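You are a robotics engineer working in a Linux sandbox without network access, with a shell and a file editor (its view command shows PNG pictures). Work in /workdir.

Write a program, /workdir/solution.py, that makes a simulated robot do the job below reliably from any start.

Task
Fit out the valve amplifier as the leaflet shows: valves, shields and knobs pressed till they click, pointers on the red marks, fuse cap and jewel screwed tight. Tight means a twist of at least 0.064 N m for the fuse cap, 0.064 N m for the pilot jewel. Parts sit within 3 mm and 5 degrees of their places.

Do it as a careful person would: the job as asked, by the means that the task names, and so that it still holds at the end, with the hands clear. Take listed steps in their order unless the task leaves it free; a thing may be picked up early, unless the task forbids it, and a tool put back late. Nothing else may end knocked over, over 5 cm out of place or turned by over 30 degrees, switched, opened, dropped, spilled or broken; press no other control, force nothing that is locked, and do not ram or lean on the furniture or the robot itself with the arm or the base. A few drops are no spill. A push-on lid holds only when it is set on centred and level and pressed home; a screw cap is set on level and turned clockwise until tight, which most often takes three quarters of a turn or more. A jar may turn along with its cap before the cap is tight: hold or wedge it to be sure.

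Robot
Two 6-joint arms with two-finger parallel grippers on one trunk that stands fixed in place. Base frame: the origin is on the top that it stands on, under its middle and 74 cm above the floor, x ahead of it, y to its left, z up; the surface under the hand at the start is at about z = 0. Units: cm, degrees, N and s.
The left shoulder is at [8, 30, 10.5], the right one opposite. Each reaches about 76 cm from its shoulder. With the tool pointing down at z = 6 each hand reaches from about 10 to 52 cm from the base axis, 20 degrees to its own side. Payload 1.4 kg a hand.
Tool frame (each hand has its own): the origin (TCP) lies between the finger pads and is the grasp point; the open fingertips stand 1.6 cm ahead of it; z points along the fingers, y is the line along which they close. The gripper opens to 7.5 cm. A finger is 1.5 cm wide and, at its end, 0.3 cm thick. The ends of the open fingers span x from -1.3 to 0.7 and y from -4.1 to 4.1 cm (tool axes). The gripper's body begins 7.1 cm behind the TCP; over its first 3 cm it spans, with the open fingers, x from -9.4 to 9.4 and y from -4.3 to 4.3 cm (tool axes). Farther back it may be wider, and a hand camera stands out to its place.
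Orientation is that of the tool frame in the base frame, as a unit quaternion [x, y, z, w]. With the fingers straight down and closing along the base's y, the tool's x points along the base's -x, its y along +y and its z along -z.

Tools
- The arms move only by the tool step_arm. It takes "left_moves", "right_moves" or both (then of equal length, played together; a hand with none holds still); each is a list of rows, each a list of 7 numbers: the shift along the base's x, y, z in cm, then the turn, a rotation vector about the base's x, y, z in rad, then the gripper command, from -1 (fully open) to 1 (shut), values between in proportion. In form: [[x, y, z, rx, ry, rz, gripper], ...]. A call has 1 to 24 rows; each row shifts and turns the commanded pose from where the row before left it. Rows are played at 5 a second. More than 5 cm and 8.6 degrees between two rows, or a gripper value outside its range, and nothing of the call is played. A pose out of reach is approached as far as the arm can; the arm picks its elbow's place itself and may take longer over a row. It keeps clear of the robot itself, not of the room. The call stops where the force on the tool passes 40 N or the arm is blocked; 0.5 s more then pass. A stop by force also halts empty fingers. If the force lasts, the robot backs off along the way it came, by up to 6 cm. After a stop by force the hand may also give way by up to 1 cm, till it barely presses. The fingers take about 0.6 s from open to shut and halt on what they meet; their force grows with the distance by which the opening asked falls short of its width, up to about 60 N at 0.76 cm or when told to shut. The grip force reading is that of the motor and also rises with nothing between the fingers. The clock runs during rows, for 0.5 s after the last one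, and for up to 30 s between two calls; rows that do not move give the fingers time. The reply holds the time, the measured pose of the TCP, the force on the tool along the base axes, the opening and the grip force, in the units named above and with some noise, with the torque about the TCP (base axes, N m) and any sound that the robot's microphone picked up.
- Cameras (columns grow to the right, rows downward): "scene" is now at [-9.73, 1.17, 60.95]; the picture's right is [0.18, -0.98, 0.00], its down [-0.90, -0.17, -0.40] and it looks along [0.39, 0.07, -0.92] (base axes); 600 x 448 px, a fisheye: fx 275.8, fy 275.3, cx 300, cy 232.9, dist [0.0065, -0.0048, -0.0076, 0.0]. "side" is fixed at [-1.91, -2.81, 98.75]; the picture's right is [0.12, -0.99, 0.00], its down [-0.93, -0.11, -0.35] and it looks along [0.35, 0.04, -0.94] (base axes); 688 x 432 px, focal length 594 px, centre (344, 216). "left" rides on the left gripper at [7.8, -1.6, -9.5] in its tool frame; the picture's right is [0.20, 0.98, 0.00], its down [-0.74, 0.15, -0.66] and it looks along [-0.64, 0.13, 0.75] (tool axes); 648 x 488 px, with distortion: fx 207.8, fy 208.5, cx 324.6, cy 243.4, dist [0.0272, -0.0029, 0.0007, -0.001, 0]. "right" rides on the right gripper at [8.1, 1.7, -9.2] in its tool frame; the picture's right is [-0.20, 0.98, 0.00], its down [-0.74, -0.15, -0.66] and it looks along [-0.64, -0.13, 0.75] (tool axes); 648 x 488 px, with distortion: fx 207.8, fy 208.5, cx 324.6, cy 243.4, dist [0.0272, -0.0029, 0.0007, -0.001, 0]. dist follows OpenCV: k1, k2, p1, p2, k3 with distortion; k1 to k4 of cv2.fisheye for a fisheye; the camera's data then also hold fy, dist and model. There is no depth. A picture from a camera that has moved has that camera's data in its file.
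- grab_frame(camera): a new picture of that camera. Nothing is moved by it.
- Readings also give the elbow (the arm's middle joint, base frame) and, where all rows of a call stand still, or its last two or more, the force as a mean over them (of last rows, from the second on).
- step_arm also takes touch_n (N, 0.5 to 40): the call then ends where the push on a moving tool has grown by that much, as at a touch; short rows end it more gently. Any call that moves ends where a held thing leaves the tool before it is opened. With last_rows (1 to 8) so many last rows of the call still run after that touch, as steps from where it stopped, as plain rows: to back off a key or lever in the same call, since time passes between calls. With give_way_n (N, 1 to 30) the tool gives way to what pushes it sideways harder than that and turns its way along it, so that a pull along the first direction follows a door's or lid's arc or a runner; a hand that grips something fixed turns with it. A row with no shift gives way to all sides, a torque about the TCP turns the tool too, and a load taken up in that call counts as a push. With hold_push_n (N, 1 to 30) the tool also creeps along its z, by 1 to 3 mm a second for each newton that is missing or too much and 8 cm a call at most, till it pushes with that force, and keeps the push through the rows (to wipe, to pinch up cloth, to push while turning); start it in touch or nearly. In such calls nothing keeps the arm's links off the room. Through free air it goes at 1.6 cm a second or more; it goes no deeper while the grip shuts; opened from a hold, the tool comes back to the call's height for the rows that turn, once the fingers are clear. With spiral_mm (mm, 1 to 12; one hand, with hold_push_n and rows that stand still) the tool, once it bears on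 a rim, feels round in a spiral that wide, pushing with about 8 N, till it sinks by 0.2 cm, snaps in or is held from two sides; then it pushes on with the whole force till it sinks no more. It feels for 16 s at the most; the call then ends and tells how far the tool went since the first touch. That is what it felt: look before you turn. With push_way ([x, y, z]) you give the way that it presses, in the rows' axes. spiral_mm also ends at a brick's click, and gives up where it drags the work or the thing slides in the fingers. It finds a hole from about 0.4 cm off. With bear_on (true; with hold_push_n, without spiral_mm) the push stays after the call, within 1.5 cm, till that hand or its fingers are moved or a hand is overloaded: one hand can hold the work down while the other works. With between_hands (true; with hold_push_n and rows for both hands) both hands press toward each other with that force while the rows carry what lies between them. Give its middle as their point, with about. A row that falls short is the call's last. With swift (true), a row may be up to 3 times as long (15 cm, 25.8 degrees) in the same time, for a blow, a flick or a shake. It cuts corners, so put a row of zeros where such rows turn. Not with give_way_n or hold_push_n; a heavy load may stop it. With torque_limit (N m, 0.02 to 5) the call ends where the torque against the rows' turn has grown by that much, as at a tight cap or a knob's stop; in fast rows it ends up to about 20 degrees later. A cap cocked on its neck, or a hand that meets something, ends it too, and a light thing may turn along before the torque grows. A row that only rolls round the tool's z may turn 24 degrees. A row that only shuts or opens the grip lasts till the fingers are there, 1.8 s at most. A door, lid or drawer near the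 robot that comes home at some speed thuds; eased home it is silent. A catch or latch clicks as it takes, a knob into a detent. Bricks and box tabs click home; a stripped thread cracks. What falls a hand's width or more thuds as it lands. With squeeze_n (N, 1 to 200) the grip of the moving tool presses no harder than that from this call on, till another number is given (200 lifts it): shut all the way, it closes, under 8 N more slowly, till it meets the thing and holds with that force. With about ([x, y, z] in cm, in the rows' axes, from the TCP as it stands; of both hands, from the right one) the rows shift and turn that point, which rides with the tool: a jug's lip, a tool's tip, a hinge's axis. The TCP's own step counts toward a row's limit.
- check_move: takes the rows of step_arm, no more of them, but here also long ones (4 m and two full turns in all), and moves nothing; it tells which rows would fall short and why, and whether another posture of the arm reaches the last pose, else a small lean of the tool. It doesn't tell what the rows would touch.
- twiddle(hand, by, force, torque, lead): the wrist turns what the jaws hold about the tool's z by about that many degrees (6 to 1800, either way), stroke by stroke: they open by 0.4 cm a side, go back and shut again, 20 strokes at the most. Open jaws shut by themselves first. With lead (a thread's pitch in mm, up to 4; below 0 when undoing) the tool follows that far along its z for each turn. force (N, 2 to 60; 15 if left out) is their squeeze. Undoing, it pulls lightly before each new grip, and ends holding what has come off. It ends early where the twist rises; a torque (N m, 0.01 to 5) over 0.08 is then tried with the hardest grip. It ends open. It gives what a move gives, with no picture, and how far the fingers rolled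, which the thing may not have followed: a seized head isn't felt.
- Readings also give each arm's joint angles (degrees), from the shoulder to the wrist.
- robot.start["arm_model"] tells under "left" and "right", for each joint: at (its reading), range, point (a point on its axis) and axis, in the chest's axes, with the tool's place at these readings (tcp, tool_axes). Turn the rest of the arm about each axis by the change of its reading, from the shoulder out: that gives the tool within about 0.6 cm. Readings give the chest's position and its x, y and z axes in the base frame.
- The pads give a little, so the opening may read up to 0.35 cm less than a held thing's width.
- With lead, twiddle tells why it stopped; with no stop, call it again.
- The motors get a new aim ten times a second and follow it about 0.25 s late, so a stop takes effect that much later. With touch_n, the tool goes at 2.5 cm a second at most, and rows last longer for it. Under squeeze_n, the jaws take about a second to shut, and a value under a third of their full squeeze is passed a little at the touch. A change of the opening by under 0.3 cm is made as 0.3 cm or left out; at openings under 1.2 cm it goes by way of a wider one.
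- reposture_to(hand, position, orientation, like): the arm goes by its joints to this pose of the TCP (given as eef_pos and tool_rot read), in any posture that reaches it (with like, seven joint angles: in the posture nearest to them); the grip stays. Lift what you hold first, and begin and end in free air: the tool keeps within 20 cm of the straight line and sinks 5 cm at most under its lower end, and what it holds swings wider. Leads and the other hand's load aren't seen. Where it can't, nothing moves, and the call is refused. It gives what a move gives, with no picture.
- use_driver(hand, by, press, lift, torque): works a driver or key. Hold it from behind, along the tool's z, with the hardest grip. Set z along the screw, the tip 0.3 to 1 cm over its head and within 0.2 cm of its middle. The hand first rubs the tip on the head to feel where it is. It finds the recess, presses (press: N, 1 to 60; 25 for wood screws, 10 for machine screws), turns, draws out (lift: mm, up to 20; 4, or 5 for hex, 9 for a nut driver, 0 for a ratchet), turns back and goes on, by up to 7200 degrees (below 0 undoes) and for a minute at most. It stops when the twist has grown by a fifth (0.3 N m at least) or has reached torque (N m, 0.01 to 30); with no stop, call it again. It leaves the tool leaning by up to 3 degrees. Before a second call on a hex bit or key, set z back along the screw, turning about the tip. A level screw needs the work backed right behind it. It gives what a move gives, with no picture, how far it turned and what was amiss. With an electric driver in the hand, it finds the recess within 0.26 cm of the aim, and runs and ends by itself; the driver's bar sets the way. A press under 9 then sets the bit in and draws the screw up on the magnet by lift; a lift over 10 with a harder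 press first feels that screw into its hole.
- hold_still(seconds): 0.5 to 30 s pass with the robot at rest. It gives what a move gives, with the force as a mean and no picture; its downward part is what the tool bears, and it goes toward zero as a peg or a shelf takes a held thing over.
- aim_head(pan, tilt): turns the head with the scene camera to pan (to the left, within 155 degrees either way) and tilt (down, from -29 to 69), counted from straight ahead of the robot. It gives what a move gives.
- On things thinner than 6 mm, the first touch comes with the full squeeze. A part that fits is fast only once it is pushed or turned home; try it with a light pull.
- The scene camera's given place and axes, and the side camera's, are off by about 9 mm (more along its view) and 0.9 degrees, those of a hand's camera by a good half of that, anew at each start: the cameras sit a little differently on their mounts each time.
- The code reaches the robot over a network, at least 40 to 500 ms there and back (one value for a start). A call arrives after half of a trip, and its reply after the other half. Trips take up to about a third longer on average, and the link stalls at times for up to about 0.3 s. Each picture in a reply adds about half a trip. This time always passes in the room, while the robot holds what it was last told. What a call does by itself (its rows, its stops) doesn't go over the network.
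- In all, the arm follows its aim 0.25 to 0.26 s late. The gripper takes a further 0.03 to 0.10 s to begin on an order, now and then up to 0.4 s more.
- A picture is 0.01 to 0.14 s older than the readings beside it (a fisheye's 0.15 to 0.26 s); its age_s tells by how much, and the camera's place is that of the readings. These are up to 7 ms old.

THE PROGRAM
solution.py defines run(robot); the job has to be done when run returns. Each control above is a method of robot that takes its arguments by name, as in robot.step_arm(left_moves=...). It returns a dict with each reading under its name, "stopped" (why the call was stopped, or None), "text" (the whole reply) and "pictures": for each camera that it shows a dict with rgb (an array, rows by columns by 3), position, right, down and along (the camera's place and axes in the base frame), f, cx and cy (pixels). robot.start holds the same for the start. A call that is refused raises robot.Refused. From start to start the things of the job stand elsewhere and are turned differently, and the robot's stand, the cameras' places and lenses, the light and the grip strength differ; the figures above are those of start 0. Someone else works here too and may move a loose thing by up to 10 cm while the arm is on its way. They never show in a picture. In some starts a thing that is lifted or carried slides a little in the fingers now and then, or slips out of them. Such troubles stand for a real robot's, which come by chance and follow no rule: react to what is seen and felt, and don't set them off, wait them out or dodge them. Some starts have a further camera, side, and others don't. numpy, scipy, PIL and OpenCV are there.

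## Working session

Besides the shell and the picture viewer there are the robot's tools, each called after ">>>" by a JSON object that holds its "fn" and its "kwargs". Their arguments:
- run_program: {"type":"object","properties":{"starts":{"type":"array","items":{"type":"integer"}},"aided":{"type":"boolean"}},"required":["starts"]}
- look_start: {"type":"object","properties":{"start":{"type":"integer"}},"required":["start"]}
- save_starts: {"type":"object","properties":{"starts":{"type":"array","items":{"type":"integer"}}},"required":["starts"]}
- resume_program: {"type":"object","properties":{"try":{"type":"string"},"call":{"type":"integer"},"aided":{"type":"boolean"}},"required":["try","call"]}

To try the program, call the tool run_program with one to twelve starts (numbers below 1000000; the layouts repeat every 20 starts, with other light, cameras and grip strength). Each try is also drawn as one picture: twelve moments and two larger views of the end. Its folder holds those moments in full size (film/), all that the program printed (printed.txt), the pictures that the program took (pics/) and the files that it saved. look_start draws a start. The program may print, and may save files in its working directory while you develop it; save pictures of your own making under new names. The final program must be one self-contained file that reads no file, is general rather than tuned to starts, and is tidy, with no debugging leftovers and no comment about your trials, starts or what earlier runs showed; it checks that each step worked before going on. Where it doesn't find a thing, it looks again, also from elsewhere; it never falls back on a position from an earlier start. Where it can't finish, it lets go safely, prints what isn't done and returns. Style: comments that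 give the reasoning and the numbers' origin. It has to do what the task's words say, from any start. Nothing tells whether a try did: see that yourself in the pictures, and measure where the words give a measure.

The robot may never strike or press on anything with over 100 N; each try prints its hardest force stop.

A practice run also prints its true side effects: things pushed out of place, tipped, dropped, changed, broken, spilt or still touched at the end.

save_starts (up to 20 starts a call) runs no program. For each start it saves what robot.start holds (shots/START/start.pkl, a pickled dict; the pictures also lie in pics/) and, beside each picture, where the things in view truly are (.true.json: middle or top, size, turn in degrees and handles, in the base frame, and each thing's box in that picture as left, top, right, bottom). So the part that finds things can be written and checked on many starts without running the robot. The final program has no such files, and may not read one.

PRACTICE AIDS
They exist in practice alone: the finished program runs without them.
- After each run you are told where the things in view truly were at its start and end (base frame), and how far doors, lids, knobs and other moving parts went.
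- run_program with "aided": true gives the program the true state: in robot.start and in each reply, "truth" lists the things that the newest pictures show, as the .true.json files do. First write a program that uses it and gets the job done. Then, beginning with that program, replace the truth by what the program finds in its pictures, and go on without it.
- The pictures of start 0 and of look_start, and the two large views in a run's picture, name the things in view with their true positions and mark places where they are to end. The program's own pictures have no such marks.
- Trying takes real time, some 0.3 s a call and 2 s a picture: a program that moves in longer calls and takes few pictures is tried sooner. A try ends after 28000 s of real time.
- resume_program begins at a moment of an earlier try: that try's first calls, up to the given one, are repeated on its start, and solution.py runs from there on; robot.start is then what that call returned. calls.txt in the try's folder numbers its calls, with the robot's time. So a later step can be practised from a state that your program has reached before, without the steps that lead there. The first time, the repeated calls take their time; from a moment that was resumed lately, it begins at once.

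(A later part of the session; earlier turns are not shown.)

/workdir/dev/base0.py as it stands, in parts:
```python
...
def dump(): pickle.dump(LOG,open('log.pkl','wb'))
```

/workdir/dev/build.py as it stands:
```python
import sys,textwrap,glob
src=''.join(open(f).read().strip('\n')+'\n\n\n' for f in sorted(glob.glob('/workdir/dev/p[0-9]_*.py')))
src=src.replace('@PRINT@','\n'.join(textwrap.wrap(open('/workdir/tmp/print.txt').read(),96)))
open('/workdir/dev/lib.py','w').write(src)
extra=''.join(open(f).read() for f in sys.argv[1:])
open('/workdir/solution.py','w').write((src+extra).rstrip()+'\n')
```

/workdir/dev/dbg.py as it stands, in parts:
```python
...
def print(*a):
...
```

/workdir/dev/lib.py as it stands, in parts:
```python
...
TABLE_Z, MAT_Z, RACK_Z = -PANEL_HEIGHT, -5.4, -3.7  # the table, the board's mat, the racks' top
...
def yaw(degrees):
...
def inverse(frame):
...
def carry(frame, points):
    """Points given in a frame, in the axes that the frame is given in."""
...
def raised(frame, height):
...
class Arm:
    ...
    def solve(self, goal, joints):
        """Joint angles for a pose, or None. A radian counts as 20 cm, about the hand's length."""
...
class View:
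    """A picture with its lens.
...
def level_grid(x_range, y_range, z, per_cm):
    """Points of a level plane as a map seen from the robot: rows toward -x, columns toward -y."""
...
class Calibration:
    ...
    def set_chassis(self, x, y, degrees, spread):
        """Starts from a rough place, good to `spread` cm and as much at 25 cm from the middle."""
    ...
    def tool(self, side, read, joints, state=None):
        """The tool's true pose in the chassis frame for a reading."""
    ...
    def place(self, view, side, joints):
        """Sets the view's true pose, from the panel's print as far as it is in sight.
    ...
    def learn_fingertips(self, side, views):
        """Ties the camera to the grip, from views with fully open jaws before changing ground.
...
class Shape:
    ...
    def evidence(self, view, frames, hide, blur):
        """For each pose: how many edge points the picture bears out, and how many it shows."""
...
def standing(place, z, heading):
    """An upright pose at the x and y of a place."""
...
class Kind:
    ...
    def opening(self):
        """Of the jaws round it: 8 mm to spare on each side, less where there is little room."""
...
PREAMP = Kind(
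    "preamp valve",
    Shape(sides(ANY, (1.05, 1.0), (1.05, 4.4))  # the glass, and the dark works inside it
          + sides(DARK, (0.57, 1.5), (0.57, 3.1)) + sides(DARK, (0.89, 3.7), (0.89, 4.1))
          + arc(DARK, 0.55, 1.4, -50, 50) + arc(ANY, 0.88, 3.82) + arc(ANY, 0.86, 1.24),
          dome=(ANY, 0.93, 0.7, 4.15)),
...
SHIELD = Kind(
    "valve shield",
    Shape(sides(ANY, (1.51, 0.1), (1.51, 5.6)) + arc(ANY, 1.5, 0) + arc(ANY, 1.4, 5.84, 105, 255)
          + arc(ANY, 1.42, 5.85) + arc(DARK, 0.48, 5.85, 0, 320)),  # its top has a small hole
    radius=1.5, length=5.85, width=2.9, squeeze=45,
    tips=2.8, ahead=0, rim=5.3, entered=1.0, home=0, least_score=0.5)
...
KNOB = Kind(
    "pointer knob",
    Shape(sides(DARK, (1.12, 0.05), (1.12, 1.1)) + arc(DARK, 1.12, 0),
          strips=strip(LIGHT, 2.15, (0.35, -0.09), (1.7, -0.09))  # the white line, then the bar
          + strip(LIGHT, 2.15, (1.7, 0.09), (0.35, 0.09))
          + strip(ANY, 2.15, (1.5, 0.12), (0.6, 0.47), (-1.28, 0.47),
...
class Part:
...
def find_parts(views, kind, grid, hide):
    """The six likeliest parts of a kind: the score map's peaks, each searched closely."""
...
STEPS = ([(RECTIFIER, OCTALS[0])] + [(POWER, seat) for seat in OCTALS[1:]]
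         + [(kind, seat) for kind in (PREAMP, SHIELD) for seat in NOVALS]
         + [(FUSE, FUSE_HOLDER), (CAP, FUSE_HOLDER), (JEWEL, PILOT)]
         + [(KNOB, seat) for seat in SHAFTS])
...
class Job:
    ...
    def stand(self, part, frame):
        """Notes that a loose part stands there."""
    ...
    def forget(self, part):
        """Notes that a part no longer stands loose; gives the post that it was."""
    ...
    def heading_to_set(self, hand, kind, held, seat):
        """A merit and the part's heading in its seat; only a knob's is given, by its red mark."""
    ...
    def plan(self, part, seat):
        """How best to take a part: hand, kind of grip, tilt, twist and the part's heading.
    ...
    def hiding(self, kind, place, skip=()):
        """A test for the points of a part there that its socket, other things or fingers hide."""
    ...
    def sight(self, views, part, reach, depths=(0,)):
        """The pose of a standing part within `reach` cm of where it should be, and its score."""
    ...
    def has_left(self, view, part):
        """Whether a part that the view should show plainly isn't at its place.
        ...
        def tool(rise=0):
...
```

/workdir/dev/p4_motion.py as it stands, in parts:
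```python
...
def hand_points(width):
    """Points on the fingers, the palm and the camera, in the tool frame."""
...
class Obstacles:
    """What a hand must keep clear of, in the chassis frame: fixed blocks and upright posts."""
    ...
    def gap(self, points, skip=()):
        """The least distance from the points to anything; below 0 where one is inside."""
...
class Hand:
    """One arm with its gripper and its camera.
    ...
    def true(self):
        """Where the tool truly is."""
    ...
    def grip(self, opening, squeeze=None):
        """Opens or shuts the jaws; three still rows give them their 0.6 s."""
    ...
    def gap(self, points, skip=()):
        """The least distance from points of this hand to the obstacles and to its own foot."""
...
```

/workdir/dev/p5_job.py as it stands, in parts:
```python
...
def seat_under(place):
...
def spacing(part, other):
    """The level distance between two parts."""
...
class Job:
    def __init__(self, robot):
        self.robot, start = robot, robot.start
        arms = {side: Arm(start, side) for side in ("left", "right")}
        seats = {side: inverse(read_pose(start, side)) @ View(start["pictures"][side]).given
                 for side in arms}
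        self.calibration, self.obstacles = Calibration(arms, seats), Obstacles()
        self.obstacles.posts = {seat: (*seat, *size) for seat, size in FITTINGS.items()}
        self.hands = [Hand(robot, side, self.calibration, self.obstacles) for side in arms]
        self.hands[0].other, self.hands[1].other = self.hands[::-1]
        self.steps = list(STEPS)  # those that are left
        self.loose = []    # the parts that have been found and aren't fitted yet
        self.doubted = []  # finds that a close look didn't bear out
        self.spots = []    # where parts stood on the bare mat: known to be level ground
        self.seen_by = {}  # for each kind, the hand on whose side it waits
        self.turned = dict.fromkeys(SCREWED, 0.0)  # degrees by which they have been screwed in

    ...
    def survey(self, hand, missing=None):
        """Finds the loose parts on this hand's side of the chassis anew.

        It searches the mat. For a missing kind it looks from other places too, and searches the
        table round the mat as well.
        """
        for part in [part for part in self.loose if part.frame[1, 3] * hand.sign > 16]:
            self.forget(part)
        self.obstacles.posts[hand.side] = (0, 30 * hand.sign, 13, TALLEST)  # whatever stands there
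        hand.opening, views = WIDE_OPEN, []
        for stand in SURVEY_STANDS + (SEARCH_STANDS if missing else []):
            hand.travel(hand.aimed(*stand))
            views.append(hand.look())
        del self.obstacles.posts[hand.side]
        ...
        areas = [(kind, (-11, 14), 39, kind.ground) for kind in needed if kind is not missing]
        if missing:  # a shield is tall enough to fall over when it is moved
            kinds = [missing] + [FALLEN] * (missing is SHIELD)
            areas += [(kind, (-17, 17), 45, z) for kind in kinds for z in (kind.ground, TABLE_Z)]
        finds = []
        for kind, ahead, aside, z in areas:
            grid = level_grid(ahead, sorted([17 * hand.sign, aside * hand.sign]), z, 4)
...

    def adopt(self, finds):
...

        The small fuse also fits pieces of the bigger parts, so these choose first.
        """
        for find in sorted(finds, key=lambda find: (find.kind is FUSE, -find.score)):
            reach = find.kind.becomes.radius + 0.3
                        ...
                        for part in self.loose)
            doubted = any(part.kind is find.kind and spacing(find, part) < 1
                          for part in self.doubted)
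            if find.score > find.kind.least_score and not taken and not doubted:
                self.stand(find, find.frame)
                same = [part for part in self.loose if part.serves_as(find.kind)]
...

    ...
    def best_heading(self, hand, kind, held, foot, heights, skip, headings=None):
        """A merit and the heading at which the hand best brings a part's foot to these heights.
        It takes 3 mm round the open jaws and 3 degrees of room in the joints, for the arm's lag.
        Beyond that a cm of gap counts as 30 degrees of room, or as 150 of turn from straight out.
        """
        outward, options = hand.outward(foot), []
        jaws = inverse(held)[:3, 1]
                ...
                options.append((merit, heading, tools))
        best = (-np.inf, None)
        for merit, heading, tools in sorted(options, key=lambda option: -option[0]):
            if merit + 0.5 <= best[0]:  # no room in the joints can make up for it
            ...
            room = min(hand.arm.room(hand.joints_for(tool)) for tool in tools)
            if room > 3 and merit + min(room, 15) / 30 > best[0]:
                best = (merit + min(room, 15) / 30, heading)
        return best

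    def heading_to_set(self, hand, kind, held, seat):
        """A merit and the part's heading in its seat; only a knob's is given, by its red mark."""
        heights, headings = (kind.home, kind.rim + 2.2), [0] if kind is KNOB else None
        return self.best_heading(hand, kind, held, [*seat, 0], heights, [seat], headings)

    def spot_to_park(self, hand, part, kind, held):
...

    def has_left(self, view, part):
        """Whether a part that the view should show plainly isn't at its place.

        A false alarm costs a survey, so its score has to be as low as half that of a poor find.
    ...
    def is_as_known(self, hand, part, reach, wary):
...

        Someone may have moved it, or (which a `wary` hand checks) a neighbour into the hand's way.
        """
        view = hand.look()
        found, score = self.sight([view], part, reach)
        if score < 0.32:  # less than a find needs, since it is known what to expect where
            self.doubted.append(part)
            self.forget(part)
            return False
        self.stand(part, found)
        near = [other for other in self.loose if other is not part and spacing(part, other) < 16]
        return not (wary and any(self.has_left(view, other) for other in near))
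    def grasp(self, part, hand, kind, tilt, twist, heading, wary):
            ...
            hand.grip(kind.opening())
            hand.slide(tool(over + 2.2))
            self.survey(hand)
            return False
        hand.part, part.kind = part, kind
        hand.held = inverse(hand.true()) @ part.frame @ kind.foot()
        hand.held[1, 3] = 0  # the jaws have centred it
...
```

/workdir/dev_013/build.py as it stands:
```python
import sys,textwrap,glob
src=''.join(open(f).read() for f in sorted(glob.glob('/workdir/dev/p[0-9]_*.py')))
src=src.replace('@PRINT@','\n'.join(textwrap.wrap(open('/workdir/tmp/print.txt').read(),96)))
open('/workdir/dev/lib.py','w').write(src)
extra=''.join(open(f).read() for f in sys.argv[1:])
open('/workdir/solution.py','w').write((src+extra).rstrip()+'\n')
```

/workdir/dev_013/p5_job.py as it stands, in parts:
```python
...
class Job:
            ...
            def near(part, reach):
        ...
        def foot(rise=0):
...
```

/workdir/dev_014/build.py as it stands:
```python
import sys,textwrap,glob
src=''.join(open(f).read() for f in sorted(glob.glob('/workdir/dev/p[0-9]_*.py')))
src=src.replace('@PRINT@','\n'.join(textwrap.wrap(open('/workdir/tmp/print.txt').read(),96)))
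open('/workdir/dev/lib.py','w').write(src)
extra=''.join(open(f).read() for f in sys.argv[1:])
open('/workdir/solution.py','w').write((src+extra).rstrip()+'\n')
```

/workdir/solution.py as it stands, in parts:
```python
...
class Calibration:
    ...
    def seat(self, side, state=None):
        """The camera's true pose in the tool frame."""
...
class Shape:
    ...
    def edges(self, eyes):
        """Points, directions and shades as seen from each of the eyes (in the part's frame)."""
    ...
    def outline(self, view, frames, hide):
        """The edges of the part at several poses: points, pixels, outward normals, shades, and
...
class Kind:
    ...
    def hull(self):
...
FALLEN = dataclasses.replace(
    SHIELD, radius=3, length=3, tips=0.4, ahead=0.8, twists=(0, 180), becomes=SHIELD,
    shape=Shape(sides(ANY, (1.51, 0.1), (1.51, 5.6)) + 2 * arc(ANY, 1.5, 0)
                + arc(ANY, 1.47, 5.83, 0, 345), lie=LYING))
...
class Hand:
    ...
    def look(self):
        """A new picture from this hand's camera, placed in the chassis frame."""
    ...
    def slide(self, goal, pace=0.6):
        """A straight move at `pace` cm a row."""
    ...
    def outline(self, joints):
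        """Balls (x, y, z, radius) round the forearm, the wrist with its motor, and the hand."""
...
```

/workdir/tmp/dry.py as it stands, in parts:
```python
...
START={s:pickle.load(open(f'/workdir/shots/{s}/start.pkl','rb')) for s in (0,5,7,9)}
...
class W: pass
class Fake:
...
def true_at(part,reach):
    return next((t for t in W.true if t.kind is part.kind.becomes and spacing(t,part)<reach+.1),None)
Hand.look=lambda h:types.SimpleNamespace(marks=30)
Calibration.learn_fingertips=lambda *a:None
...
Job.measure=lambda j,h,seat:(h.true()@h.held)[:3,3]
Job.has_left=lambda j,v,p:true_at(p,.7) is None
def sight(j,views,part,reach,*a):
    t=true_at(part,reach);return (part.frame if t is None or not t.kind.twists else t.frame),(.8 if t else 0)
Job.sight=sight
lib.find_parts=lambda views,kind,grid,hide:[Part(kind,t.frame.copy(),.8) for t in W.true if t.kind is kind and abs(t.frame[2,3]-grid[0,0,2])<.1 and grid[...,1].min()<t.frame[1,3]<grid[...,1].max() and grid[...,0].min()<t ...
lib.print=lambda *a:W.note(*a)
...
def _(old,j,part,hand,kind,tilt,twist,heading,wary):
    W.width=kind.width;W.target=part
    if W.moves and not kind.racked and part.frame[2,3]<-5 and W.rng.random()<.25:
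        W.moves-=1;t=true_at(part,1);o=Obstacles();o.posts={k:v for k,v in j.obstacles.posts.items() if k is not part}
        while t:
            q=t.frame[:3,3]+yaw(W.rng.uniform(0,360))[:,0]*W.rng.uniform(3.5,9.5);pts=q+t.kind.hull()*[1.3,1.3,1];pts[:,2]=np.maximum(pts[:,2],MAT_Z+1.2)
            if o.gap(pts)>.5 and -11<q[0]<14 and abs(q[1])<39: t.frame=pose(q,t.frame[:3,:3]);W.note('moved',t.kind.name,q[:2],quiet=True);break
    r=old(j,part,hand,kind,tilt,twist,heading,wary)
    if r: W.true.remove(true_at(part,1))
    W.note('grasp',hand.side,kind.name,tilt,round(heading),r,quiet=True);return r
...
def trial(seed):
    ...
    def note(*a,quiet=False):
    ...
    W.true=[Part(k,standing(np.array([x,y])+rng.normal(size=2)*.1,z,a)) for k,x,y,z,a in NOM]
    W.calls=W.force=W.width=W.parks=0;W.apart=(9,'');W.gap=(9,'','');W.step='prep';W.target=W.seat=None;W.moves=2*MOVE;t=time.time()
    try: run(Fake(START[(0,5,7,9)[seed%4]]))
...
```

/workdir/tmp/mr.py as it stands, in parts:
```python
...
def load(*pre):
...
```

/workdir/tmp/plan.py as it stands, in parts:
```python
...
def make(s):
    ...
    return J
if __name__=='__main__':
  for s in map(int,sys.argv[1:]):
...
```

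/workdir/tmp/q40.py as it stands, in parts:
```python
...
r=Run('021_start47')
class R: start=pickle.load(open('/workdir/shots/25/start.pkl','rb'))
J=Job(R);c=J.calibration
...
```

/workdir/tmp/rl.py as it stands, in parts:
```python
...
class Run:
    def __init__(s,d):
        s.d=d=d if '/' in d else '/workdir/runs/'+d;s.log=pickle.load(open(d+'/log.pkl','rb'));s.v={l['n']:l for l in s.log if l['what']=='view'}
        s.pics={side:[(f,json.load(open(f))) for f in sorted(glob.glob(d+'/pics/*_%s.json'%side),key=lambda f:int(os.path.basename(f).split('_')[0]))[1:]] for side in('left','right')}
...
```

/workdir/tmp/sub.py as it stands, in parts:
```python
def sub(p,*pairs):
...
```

View /workdir/tmp/m51.png

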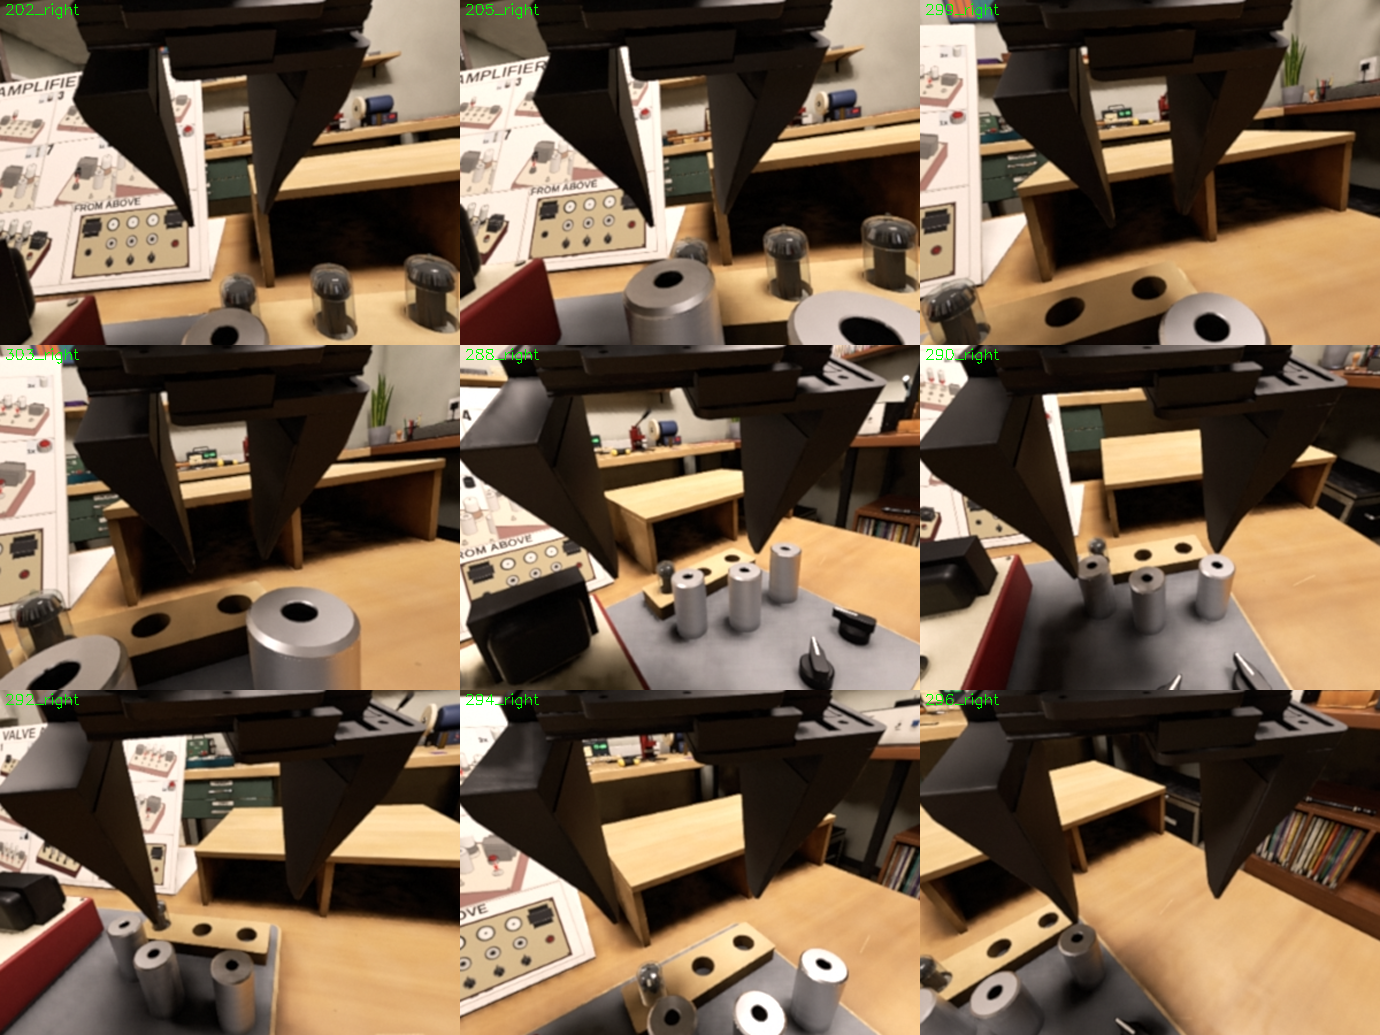

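```bash
cd /workdir/tmp; cat > rp3.py <<'EOF'
# replays the calibration of a run without a log; gives views by picture number
from rl import *
def replay(run,place,last):
    class R: start=pickle.load(open('/workdir/shots/25/start.pkl','rb'))
    d='/workdir/runs/'+run+'/pics/';J=Job(R);c=J.calibration;c.set_chassis(*place,2.0)
    fs=sorted([f for f in glob.glob(d+'*.json') if 'left' in f[-10:] or 'right' in f[-11:]],key=lambda f:int(os.path.basename(f).split('_')[0]))
    q={h.side:h.joints for h in J.hands};cal={'left':[],'right':[]};V={}
    for f in fs:
        n,sd=os.path.basename(f)[:-5].split('_');n=int(n)
        if n==0: continue
        if n>last: break
        v=View(dict(json.load(open(f)),rgb=cv2.imread(f[:-5]+'.png')[...,::-1]));read=v.given@inverse(c.seats[sd]);q[sd]=c.arms[sd].solve(read,q[sd])
        c.place(v,sd,q[sd]);v.tool=c.tool(sd,read,q[sd]);v.fingers=[(v.tool,7.5)]
        if len(cal[sd])<5:
            cal[sd].append(v)
            if len(cal[sd])==5: c.learn_fingertips(sd,cal[sd])
        v.rgb=v.rgb.astype(np.uint8);V[n]=v
    return J,V
if __name__=='__main__':
    J,V=replay('022_start51',(33.3,1.5,1),330);keep={n:V[n] for n in(202,205,211,213,215,218,221,256,259,288,290,292,294,296,299,303,309,311,313,327,329)}
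    pickle.dump(keep,open('v51.pkl','wb'))
EOF
python3 rp3.py; cat > q41.py <<'EOF'
from rl import *
from plan import make
V=pickle.load(open('v51.pkl','rb'))
for n,v in V.items(): v.rgb=v.rgb.astype(np.float32);v.fields={}
for n in(202,205,218,221,256,259,299,303,327,329): V[n].fingers=[(V[n].tool,3.7)]
J=make(11)
for ns,zs in(((211,213,215),[MAT_Z]),((288,290,292),[MAT_Z]),((288,290,292,294,296),[MAT_Z,TABLE_Z])):
    for z in zs:
        grid=level_grid((-17,17),(-45,-17),z,4);f=find_parts([V[n] for n in ns],PREAMP,grid,J.hiding(PREAMP,grid[0,0],list(J.obstacles.posts)))
        print(ns,z,[(p.frame[:2,3].round(1).tolist(),round(float(p.score),2)) for p in f[:4]])
sh=[p for p in J.loose if p.kind is SHIELD][0];pre=[p for p in J.loose if p.kind is PREAMP]
def show(n,p,reach):
    f,s=J.sight([V[n]],p,reach);a,b=p.kind.at_rest.evidence(V[n],f[None],J.hiding(p.kind,f[:3,3],[p]),.7);print(n,f[:3,3],'score %.2f shown %.2f ratio %.2f'%(s,b[0]/p.kind.at_rest.size,a[0]/max(b[0],1)))
print('shield at old place');show(202,pre[0],1.5);show(205,pre[0],.4);print([J.has_left(V[n],sh) for n in(202,205)])
J.stand(sh,standing((4.2,-23.2),MAT_Z,0));print('shield at new place');show(202,pre[0],1.5);show(205,pre[0],.4);show(218,pre[1],1.5);show(221,pre[1],.4)
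J.forget(pre[1]);show(256,pre[2],1.5);show(259,pre[2],.4);J.forget(pre[2])
p=Part(PREAMP,standing(carry(V[303].tool,[0,0,3.5]),TABLE_Z,0));print(p.frame[:3,3])
for n in(299,303,327,329):show(n,p,1.5)
EOF
python3 q41.py
```

```text
(211, 213, 215) -5.4 [([9.3, -28.5], 0.65), ([9.3, -33.5], 0.64), ([9.1, -23.5], 0.52), ([16.6, -40.3], 0.39)]
(288, 290, 292) -5.4 [([9.2, -23.6], 0.56), ([16.6, -40.4], 0.39), ([3.6, -23.0], 0.37), ([16.8, -19.3], 0.41)]
(288, 290, 292, 294, 296) -5.4 [([9.0, -23.5], 0.61), ([16.6, -40.3], 0.42), ([-6.7, -24.5], 0.29), ([3.3, -23.3], 0.28)]
(288, 290, 292, 294, 296) -6.52 [([7.8, -33.1], 0.61), ([7.9, -28.3], 0.55), ([10.0, -23.3], 0.51), ([5.0, -22.9], 0.33)]
shield at old place
202 [  8.8 -23.5  -5.5] score 0.52 shown 0.69 ratio 0.52
205 [  9.1 -23.3  -5.4] score 0.17 shown 0.73 ratio 0.17
[np.False_, np.False_]
shield at new place
202 [  8.8 -23.5  -5.4] score 0.67 shown 0.37 ratio 0.73
205 [  9.1 -23.3  -5.4] score 0.27 shown 0.23 ratio 0.48
218 [  9.  -28.3  -5.3] score 0.67 shown 0.76 ratio 0.66
221 [  9.1 -28.3  -5.3] score 0.59 shown 0.76 ratio 0.58
256 [  9.  -33.5  -5.3] score 0.59 shown 0.76 ratio 0.59
259 [  8.9 -33.3  -5.3] score 0.62 shown 0.76 ratio 0.62
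[  9.4 -33.1  -6.5]
299 [  7.8 -33.   -6.5] score 0.33 shown 0.56 ratio 0.33
303 [  8.  -34.4  -6.5] score 0.10 shown 0.37 ratio 0.10
327 [  7.9 -33.   -6.5] score 0.18 shown 0.56 ratio 0.18
329 [  7.9 -34.7  -6.5] score 0.19 shown 0.35 ratio 0.22
```

```bash
cd /workdir/tmp; export OMP_NUM_THREADS=1; for s in 2 3 4 6; do python3 dry.py $s $((s+1)) -v | grep -E "grasp|set_down" > before_$s.txt & [ $s = 3 ] && wait; done; wait; python3 - <<'EOF'
from sub import sub
sub('p5_job.py',
'''        self.doubted = []  # finds that a close look didn't bear out
''','''        self.doubted = []  # finds that a close look or a grasp didn't bear out
''',
'''        table round the mat as well.
''','''        table round the mat as well, unless that kind can't stand by itself.
''',
'''        if missing:  # a shield is tall enough to fall over when it is moved
            kinds = [missing] + [FALLEN] * (missing is SHIELD)
            areas += [(kind, (-17, 17), 45, z) for kind in kinds for z in (kind.ground, TABLE_Z)]
''','''        if missing:  # a shield is tall enough to fall over when it is moved
            kinds = [missing] + [FALLEN] * (missing is SHIELD)
            levels = [missing.ground] + [TABLE_Z] * (not missing.racked)
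            areas += [(kind, (-17, 17), 45, z) for kind in kinds for z in levels]
''',
'''        The small fuse also fits pieces of the bigger parts, so these choose first.
        """
''','''        The small fuse also fits pieces of the bigger parts, so these choose first. Each try that
        has failed at a place costs a find there a little: a stray one then drops out, while a true
        one that was only hidden gets another go.
        """
        for find, part in itertools.product(finds, self.doubted):
            find.score -= 0.08 * (part.kind is find.kind and spacing(find, part) < 1.5)
''',
'''            doubted = any(part.kind is find.kind and spacing(find, part) < 1
                          for part in self.doubted)
            if find.score > find.kind.least_score and not taken and not doubted:
''','''            if find.score > find.kind.least_score and not taken:
''',
'''        Beyond that a cm of gap counts as 30 degrees of room, or as 150 of turn from straight out.
        """
''','''        Beyond that a cm of gap counts as 30 degrees of room, as 150 of turn from straight out, or
        as the hand camera's view of the part's upper half, which a neighbour may hide.
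        """
''',
'''        best = (-np.inf, None)
        for merit, heading, tools in sorted(options''','''        best, upper = (-np.inf, None), np.split(kind.hull(), 2)[1] + [*foot[:2], heights[0]]
        for merit, heading, tools in sorted(options''',
'''            if room > 3 and merit + min(room, 15) / 30 > best[0]:
                best = (merit + min(room, 15) / 30, heading)
''','''            eye = (tools[-1] @ self.calibration.seat(hand.side))[:3, 3]
            merit += min(room, 15) / 30 - self.obstacles.hide(upper, eye, skip).mean()
            if room > 3 and merit > best[0]:
                best = (merit, heading)
''',
'''        Someone may have moved it, or (which a `wary` hand checks) a neighbour into the hand's way.
        """
        view = hand.look()
        found, score = self.sight([view], part, reach)
        if score < 0.32:  # less than a find needs, since it is known what to expect where
            self.doubted.append(part)
            self.forget(part)
            return False
        self.stand(part, found)
''','''        Someone may have moved it, or (which a `wary` hand checks) a neighbour into the hand's way.
        Where known things hide nearly all of it, the earlier looks have to do.
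        """
        view = hand.look()
        found, score = self.sight([view], part, reach)
        if score > 0.32:  # less than a find needs, since it is known what to expect where
            self.stand(part, found)
        elif self.shows(view, part):
            return False
''',
'''    def has_left(self, view, part):
        """Whether a part that the view should show plainly isn't at its place.
''','''    def shows(self, view, part):
        """Whether the view should show enough of a part to judge by: 30 % of its edges."""
        hide = self.hiding(part.kind, part.frame[:3, 3], [part])
        return part.kind.at_rest.outline(view, part.frame[None], hide)[-1].mean() > 0.3

    def has_left(self, view, part):
        """Whether a part that the view should show plainly isn't at its place.
''',
'''            hand.slide(tool(over + 2.2))
            self.survey(hand)
''','''            hand.slide(tool(over + 2.2))
            self.doubted.append(part)
            self.forget(part)
            self.survey(hand)
''')
EOF
cd ..; python3 dev/build.py; grep -n "doubted" solution.py
```

```text
1363:        self.doubted = []  # finds that a close look or a grasp didn't bear out
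1437:        for find, part in itertools.product(finds, self.doubted):
1686:                self.doubted.clear()  # the next search gives them another chance
1702:                    self.doubted.append(part)
1740:            self.doubted.append(part)
```

```bash
cd /workdir/tmp; python3 - <<'EOF'
from sub import sub
sub('p5_job.py',
'''        elif self.shows(view, part):
            return False
''','''        elif self.shows(view, part):
            self.forget(part)
            return False
''',
'''            self.doubted.append(part)
            self.forget(part)
            self.survey(hand)
''','''            self.doubted.append(part)
            self.survey(hand)
''')
sub('../tmp/dry.py',
"Hand.look=lambda h:types.SimpleNamespace(marks=30)",
"""def look(h):
    v=View(START[0]['pictures'][h.side]);v.marks=30;v.frame=h.true()@h.calibration.seat(h.side);v.fingers=[(x.true(),x.width) for x in(h,h.other)];return v
Hand.look=look
def seen_share(j,view,t):
    o=Obstacles();o.posts={x:(*x.frame[:2,3],x.kind.radius,x.frame[2,3]+x.kind.length) for x in W.true if x is not t};known=j.hiding(t.kind,t.frame[:3,3],[p for p in j.loose if spacing(p,t)<1])
    a=t.kind.at_rest.outline(view,t.frame[None],known)[-1];b=t.kind.at_rest.outline(view,t.frame[None],lambda p,v:known(p,v)|o.hide(p,v.frame[:3,3]))[-1]
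    return b.mean()/max(a.mean(),.4)""",
"Job.has_left=lambda j,v,p:true_at(p,.7) is None","Job.has_left=lambda j,v,p:true_at(p,.7) is None and j.shows(v,p)",
"(.8 if t else 0)","(0 if not t else .8 if len(views)>1 else .62*seen_share(j,views[0],t))",
"[Part(kind,t.frame.copy(),.8) for","[Part(kind,t.frame.copy(),.6+.1*(kind.least_score>.45)) for",
"""    if W.moves and not kind.racked and part.frame[2,3]<-5 and W.rng.random()<.25:
        W.moves-=1;t=true_at(part,1);o=Obstacles();o.posts={k:v for k,v in j.obstacles.posts.items() if k is not part}
""","""    near=[p for p in j.loose if not p.kind.racked and p.frame[2,3]<-5 and spacing(p,part)<9 and true_at(p,1)]
    if W.moves and near and W.rng.random()<(.5 if kind is PREAMP else .2):
        p=part if part in near and W.rng.random()<.6 else near[W.rng.integers(len(near))]
        W.moves-=1;t=true_at(p,1);o=Obstacles();o.posts={k:v for k,v in j.obstacles.posts.items() if k is not p};o.posts.update({k:(x,y,2.0,RACK_Z) for k,(x,y) in enumerate([(9,y) for y in np.arange(-34,-22.9,1)]+[(x,y) for x in(1.5,5,9) for y in(24,27.5,31.5)])})
""",
"W.rng.uniform(3.5,9.5)","W.rng.uniform(3,9.5)","W.moves=2*MOVE","W.moves=1*MOVE",
"    if r: W.true.remove(true_at(part,1))","""    if r:
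        W.true.remove(true_at(part,1));o=Obstacles();o.posts={x:(*x.frame[:2,3],x.kind.radius,x.frame[2,3]+x.kind.length) for x in W.true if x.frame[2,3]<-4}
        g=o.gap(carry(part.frame@kind.grip(tilt,twist),hand_points(kind.opening())[hand_points(kind.opening())[:,2]<-.5]))
        if g<0: W.note('BUMP %.1f'%g)""")
EOF
cd ..; python3 dev/build.py; cd tmp; export OMP_NUM_THREADS=1; for s in 2 3 4 6; do python3 dry.py $s $((s+1)) -v > after_$s.txt 2>&1 & [ $s = 3 ] && wait; done; wait; for s in 2 3 4 6; do echo == $s; grep -E "grasp|set_down" after_$s.txt | diff before_$s.txt - | grep '^[<>]'; tail -1 after_$s.txt | cut -c1-300; done
```

```text
== 2
<    grasp left power valve 25 5 True
>    grasp left power valve 20 75 True
ok   2 [32.6  1.8 -0.1] calls 346 parks 0 apart 2.3 valve shield0.0 gap 0.2 pilot jewel-12.2 left 30s 
== 3
ok   3 [28.1 -3.4 -0.9] calls 356 parks 1 apart 2.3 pointer knob0.0 gap 0.2 pilot jewel-12.2 left 35s 
== 4
<    grasp left power valve 25 6 True
>    grasp left power valve 20 66 True
ok   4 [28.   1.6 -1.5] calls 366 parks 2 apart 1.9 preamp valve5.8 gap 0.2 pilot jewel-12.2 left 42s 
== 6
ok   6 [32.8  7.5 -0.8] calls 347 parks 0 apart 2.1 pointer knob0.0 gap 0.2 pilot jewel-12.2 left 31s 
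```

```bash
cd /workdir/tmp; python3 - <<'EOF'
from sub import sub
sub('p5_job.py',
'''        Beyond that a cm of gap counts as 30 degrees of room, as 150 of turn from straight out, or
        as the hand camera's view of the part's upper half, which a neighbour may hide.
''','''        Beyond that a cm of gap counts as 30 degrees of room, as 150 of turn from straight out, or
        as a free view of the part's upper half; at a seat the other hand has that view.
''',
'''            merit += min(room, 15) / 30 - self.obstacles.hide(upper, eye, skip).mean()
''','''            hidden = 0 if seat_under(foot) else self.obstacles.hide(upper, eye, skip).mean()
            merit += min(room, 15) / 30 - hidden
''',
'''        heights, headings = (kind.home, kind.rim + 2.2), [0] if kind is KNOB else None
        return self.best_heading(hand, kind, held, [*seat, 0], heights, [seat], headings)
''','''        heights, headings = (kind.home, kind.rim + 2.2), [0] if kind is KNOB else None
        return self.best_heading(hand, kind, held, np.r_[seat, 0], heights, [seat], headings)
''')
EOF
cd ..; python3 dev/build.py; cd tmp; export OMP_NUM_THREADS=1; for s in 2 4; do python3 dry.py $s $((s+1)) -v > after_$s.txt 2>&1 & done; wait; for s in 2 4; do echo == $s; grep -E "grasp|set_down" after_$s.txt | diff before_$s.txt - | grep '^[<>]'; tail -1 after_$s.txt | cut -c1-300; done
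nohup python3 dry.py 500 560 -m > d1.txt 2>&1 &
nohup python3 dry.py 600 660 -m > d2.txt 2>&1 &
sleep 480; grep -hE "FAIL|Trying|LIMIT|BUMP" d1.txt d2.txt | cut -c1-420; wc -l d1.txt d2.txt
```

```text
== 2
ok   2 [32.6  1.8 -0.1] calls 345 parks 0 apart 2.0 preamp valve5.8 gap 0.2 pilot jewel-12.2 left 43s 
== 4
ok   4 [28.   1.6 -1.5] calls 365 parks 2 apart 2.0 preamp valve5.8 gap 0.2 pilot jewel-12.2 left 46s 
  10 d1.txt
  10 d2.txt
  20 total
```

```bash
cd /workdir/tmp; cat > plan3.py <<'EOF'
# a shield moved near the rack: can all preamps and shields still be planned?
from plan import *
rng=np.random.default_rng(int(sys.argv[1]));bad=0
for trial in range(int(sys.argv[2])):
    s=int(rng.choice([0,5,7,9,10,11]));J=make(s);parts=list(J.loose)
    def done(p,seat):
        if p.kind.racked: J.obstacles.posts[tuple(p.frame[:2,3])]=(*p.frame[:2,3],3,RACK_Z)
        J.spots+=[p.frame[:3,3]]*(not p.kind.racked);J.stand(p,standing(seat,p.kind.home,0));J.obstacles.posts[seat]=J.forget(p)
    for i in range(3): done(parts[i],STEPS[i][1])
    p=parts[rng.integers(6,9)];o=p.frame[:3,3].copy()
    while True:
        q=o+yaw(rng.uniform(0,360))[:,0]*rng.uniform(3,10);pts=q+p.kind.hull();pts[:,2]=np.maximum(pts[:,2],MAT_Z+1.2)
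        rack=max(abs(q[0]-9)-2,abs(q[1]+28.5)-7.5)-1.5
        if J.obstacles.gap(pts,[p])>.2 and rack>.1 and 2.5<q[0]<12.5 and abs(q[1])<37: break
    J.stand(p,standing(q,MAT_Z,0));r=[]
    for kind,seat in STEPS[3:9]:
        for x in sorted([x for x in J.loose if x.kind is kind],key=lambda x:abs(x.frame[1,3])):
            if pl:=J.plan(x,seat): break
        if not pl: r.append('NONE');bad+=1;break
        h,k,tilt,tw,hd=pl;tool=raised(standing(x.frame[:2,3],x.frame[2,3],hd),kind.length-kind.tips+.6)@k.grip(tilt);eye=(tool@J.calibration.seat(h.side))[:3,3]
        hid=J.obstacles.hide(np.split(kind.hull(),2)[1]+x.frame[:3,3],eye,[x]).mean();post=J.obstacles.posts.pop(x);direct=J.heading_to_set(h,k,inverse(k.grip(tilt)),seat)[1] is not None;J.obstacles.posts[x]=post
        r.append('%d/%d%s%s'%(tilt,hd,' hid%.1f'%hid if hid>.2 else '','' if direct else ' PARK'));done(x,seat)
    print(s,q[:2],*r,sep='  ',flush=True)
print('none',bad)
EOF
OMP_NUM_THREADS=1 timeout 560 python3 plan3.py 1 40
```

```text
7  [  5.3 -28.9]  40/-3  30/7 hid0.5  40/28  35/25  40/17  40/-3
10  [  5.4 -29.6]  40/5  30/17 hid0.5  35/39  30/11  40/-11  35/-4
11  [  4.3 -23.1]  30/1 hid0.2  40/3  40/-3  35/33  40/6  40/-5
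10  [  5.  -33.2]  40/5  40/-12  30/-10 hid0.2  30/11  30/8  45/-13
10  [  4.8 -34.8]  40/5  40/-2  30/9 hid0.2  30/11  40/-13  45/-3
10  [  4.6 -25.9]  30/5  35/67  45/9  30/-28  30/22 hid0.2  45/-1
7  [  9.6 -18.1]  40/6  40/7  40/-1  40/95  40/11  40/-3
7  [  4.9 -18.7]  40/16  40/7  40/-1  40/97  40/11  40/-3
7  [  3.7 -24.7]  35/-3  40/-12  40/-1  30/47  40/11  40/-3
11  [  4.5 -24.4]  30/1  35/-16  45/16  35/-32  30/31  40/6
10  [  4.1 -35.7]  40/5  40/-2  35/9  30/11  40/-1  45/-15
10  [  4.7 -18.2]  40/5  40/-2  40/-10  45/85  40/-1  45/-13
0  [  4.5 -20.6]  30/-5  40/6  40/-1  30/20 hid0.4  35/21  40/-2
7  [  5.2 -22.3]  25/-3 hid0.2  40/7  40/-1  35/-4  40/21  40/-3
10  [  3.7 -19. ]  40/-4  40/-2  40/-10  35/84  40/-1  45/-13
7  [  4.4 -22.7]  30/-3 hid0.2  40/7  40/-1  35/30  40/11  40/-3
0  [  5.4 -19.3]  30/64  40/6  40/-1  35/92  35/9  40/-2
7  [  3.1 -30.7]  40/6  40/7  40/-1  35/25  30/64 hid0.2  40/-3
5  [  9.8 -16.8]  40/8  40/-1  40/-10  35/0  30/-15  NONE
0  [  4.3 -25.2]  30/4  35/-13  40/-1  35/-28  35/13  40/-2
11  [  4.5 -35.7]  40/11  40/3  35/16  35/17  40/-25  40/-8
7  [  3.1 -31.2]  40/6  40/7  40/-1  35/15  30/-58  40/3
7  [  8.5 -18.8]  30/86  40/7  40/-1  40/94  40/11  40/-3
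0  [  4.7 -20. ]  30/64  40/6  40/-1  35/11  35/9  40/-2
7  [  5.2 -28.8]  40/-3  30/7 hid0.5  40/18  35/-8  40/17  40/-3
11  [  4.6 -29.8]  40/11  35/13 hid0.3  40/36  35/-33  30/22  40/-5
10  [  9.8 -18.7]  30/65  40/-2  40/-10  40/92  40/-1  45/-13
5  [  4.7 -28.7]  40/-11  30/-1 hid0.2  40/19  35/15  30/-19  45/-2
5  [  4.2 -32.5]  40/8  35/8  35/-20  35/15  25/29 hid0.2  45/-15
5  [  5.2 -31.5]  40/8  5/78  0/-80  35/15  30/-19  45/-8
10  [  4.2 -29.8]  40/5  35/7  40/-10  30/11  35/-41  45/-5
11  [  4.5 -30.9]  40/11  35/13  35/-13 hid0.2  35/17  30/30  40/-5
0  [  5.  -23.6]  30/4 hid0.5  40/6  40/-1  35/25  35/9  40/-2
5  [  4.5 -36. ]  40/8  40/-1  35/19  35/15  30/0  45/2
5  [  4.1 -23.2]  30/8  40/-1  40/-10  30/-34  30/10  45/-15
11  [  4.3 -30.5]  40/11  35/3  35/-3  35/17  30/30  40/-5
0  [  4.2 -36.8]  40/4  40/6  35/8  35/11  35/9  40/-7
7  [  5.4 -19.8]  30/56  40/7  40/-1  30/5  40/25  40/-3
5  [  4.7 -20. ]  30/-11  40/-1  40/-10  35/6  30/0  45/-15
9  [  5.4 -24.5]  25/0 hid0.2  35/63  40/5  35/21  40/8  45/6
none 1
```

```bash
cd /workdir/tmp; grep -hE "FAIL|Trying|LIMIT|BUMP" d1.txt d2.txt | cut -c1-420; wc -l d1.txt d2.txt; cd ..; cp dev/lib.py tmp/lib_keep.py; python3 dev/build.py dev/dbg.py; cmp dev/lib.py tmp/lib_keep.py
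```

```text
  15 d1.txt
  15 d2.txt
  30 total
```

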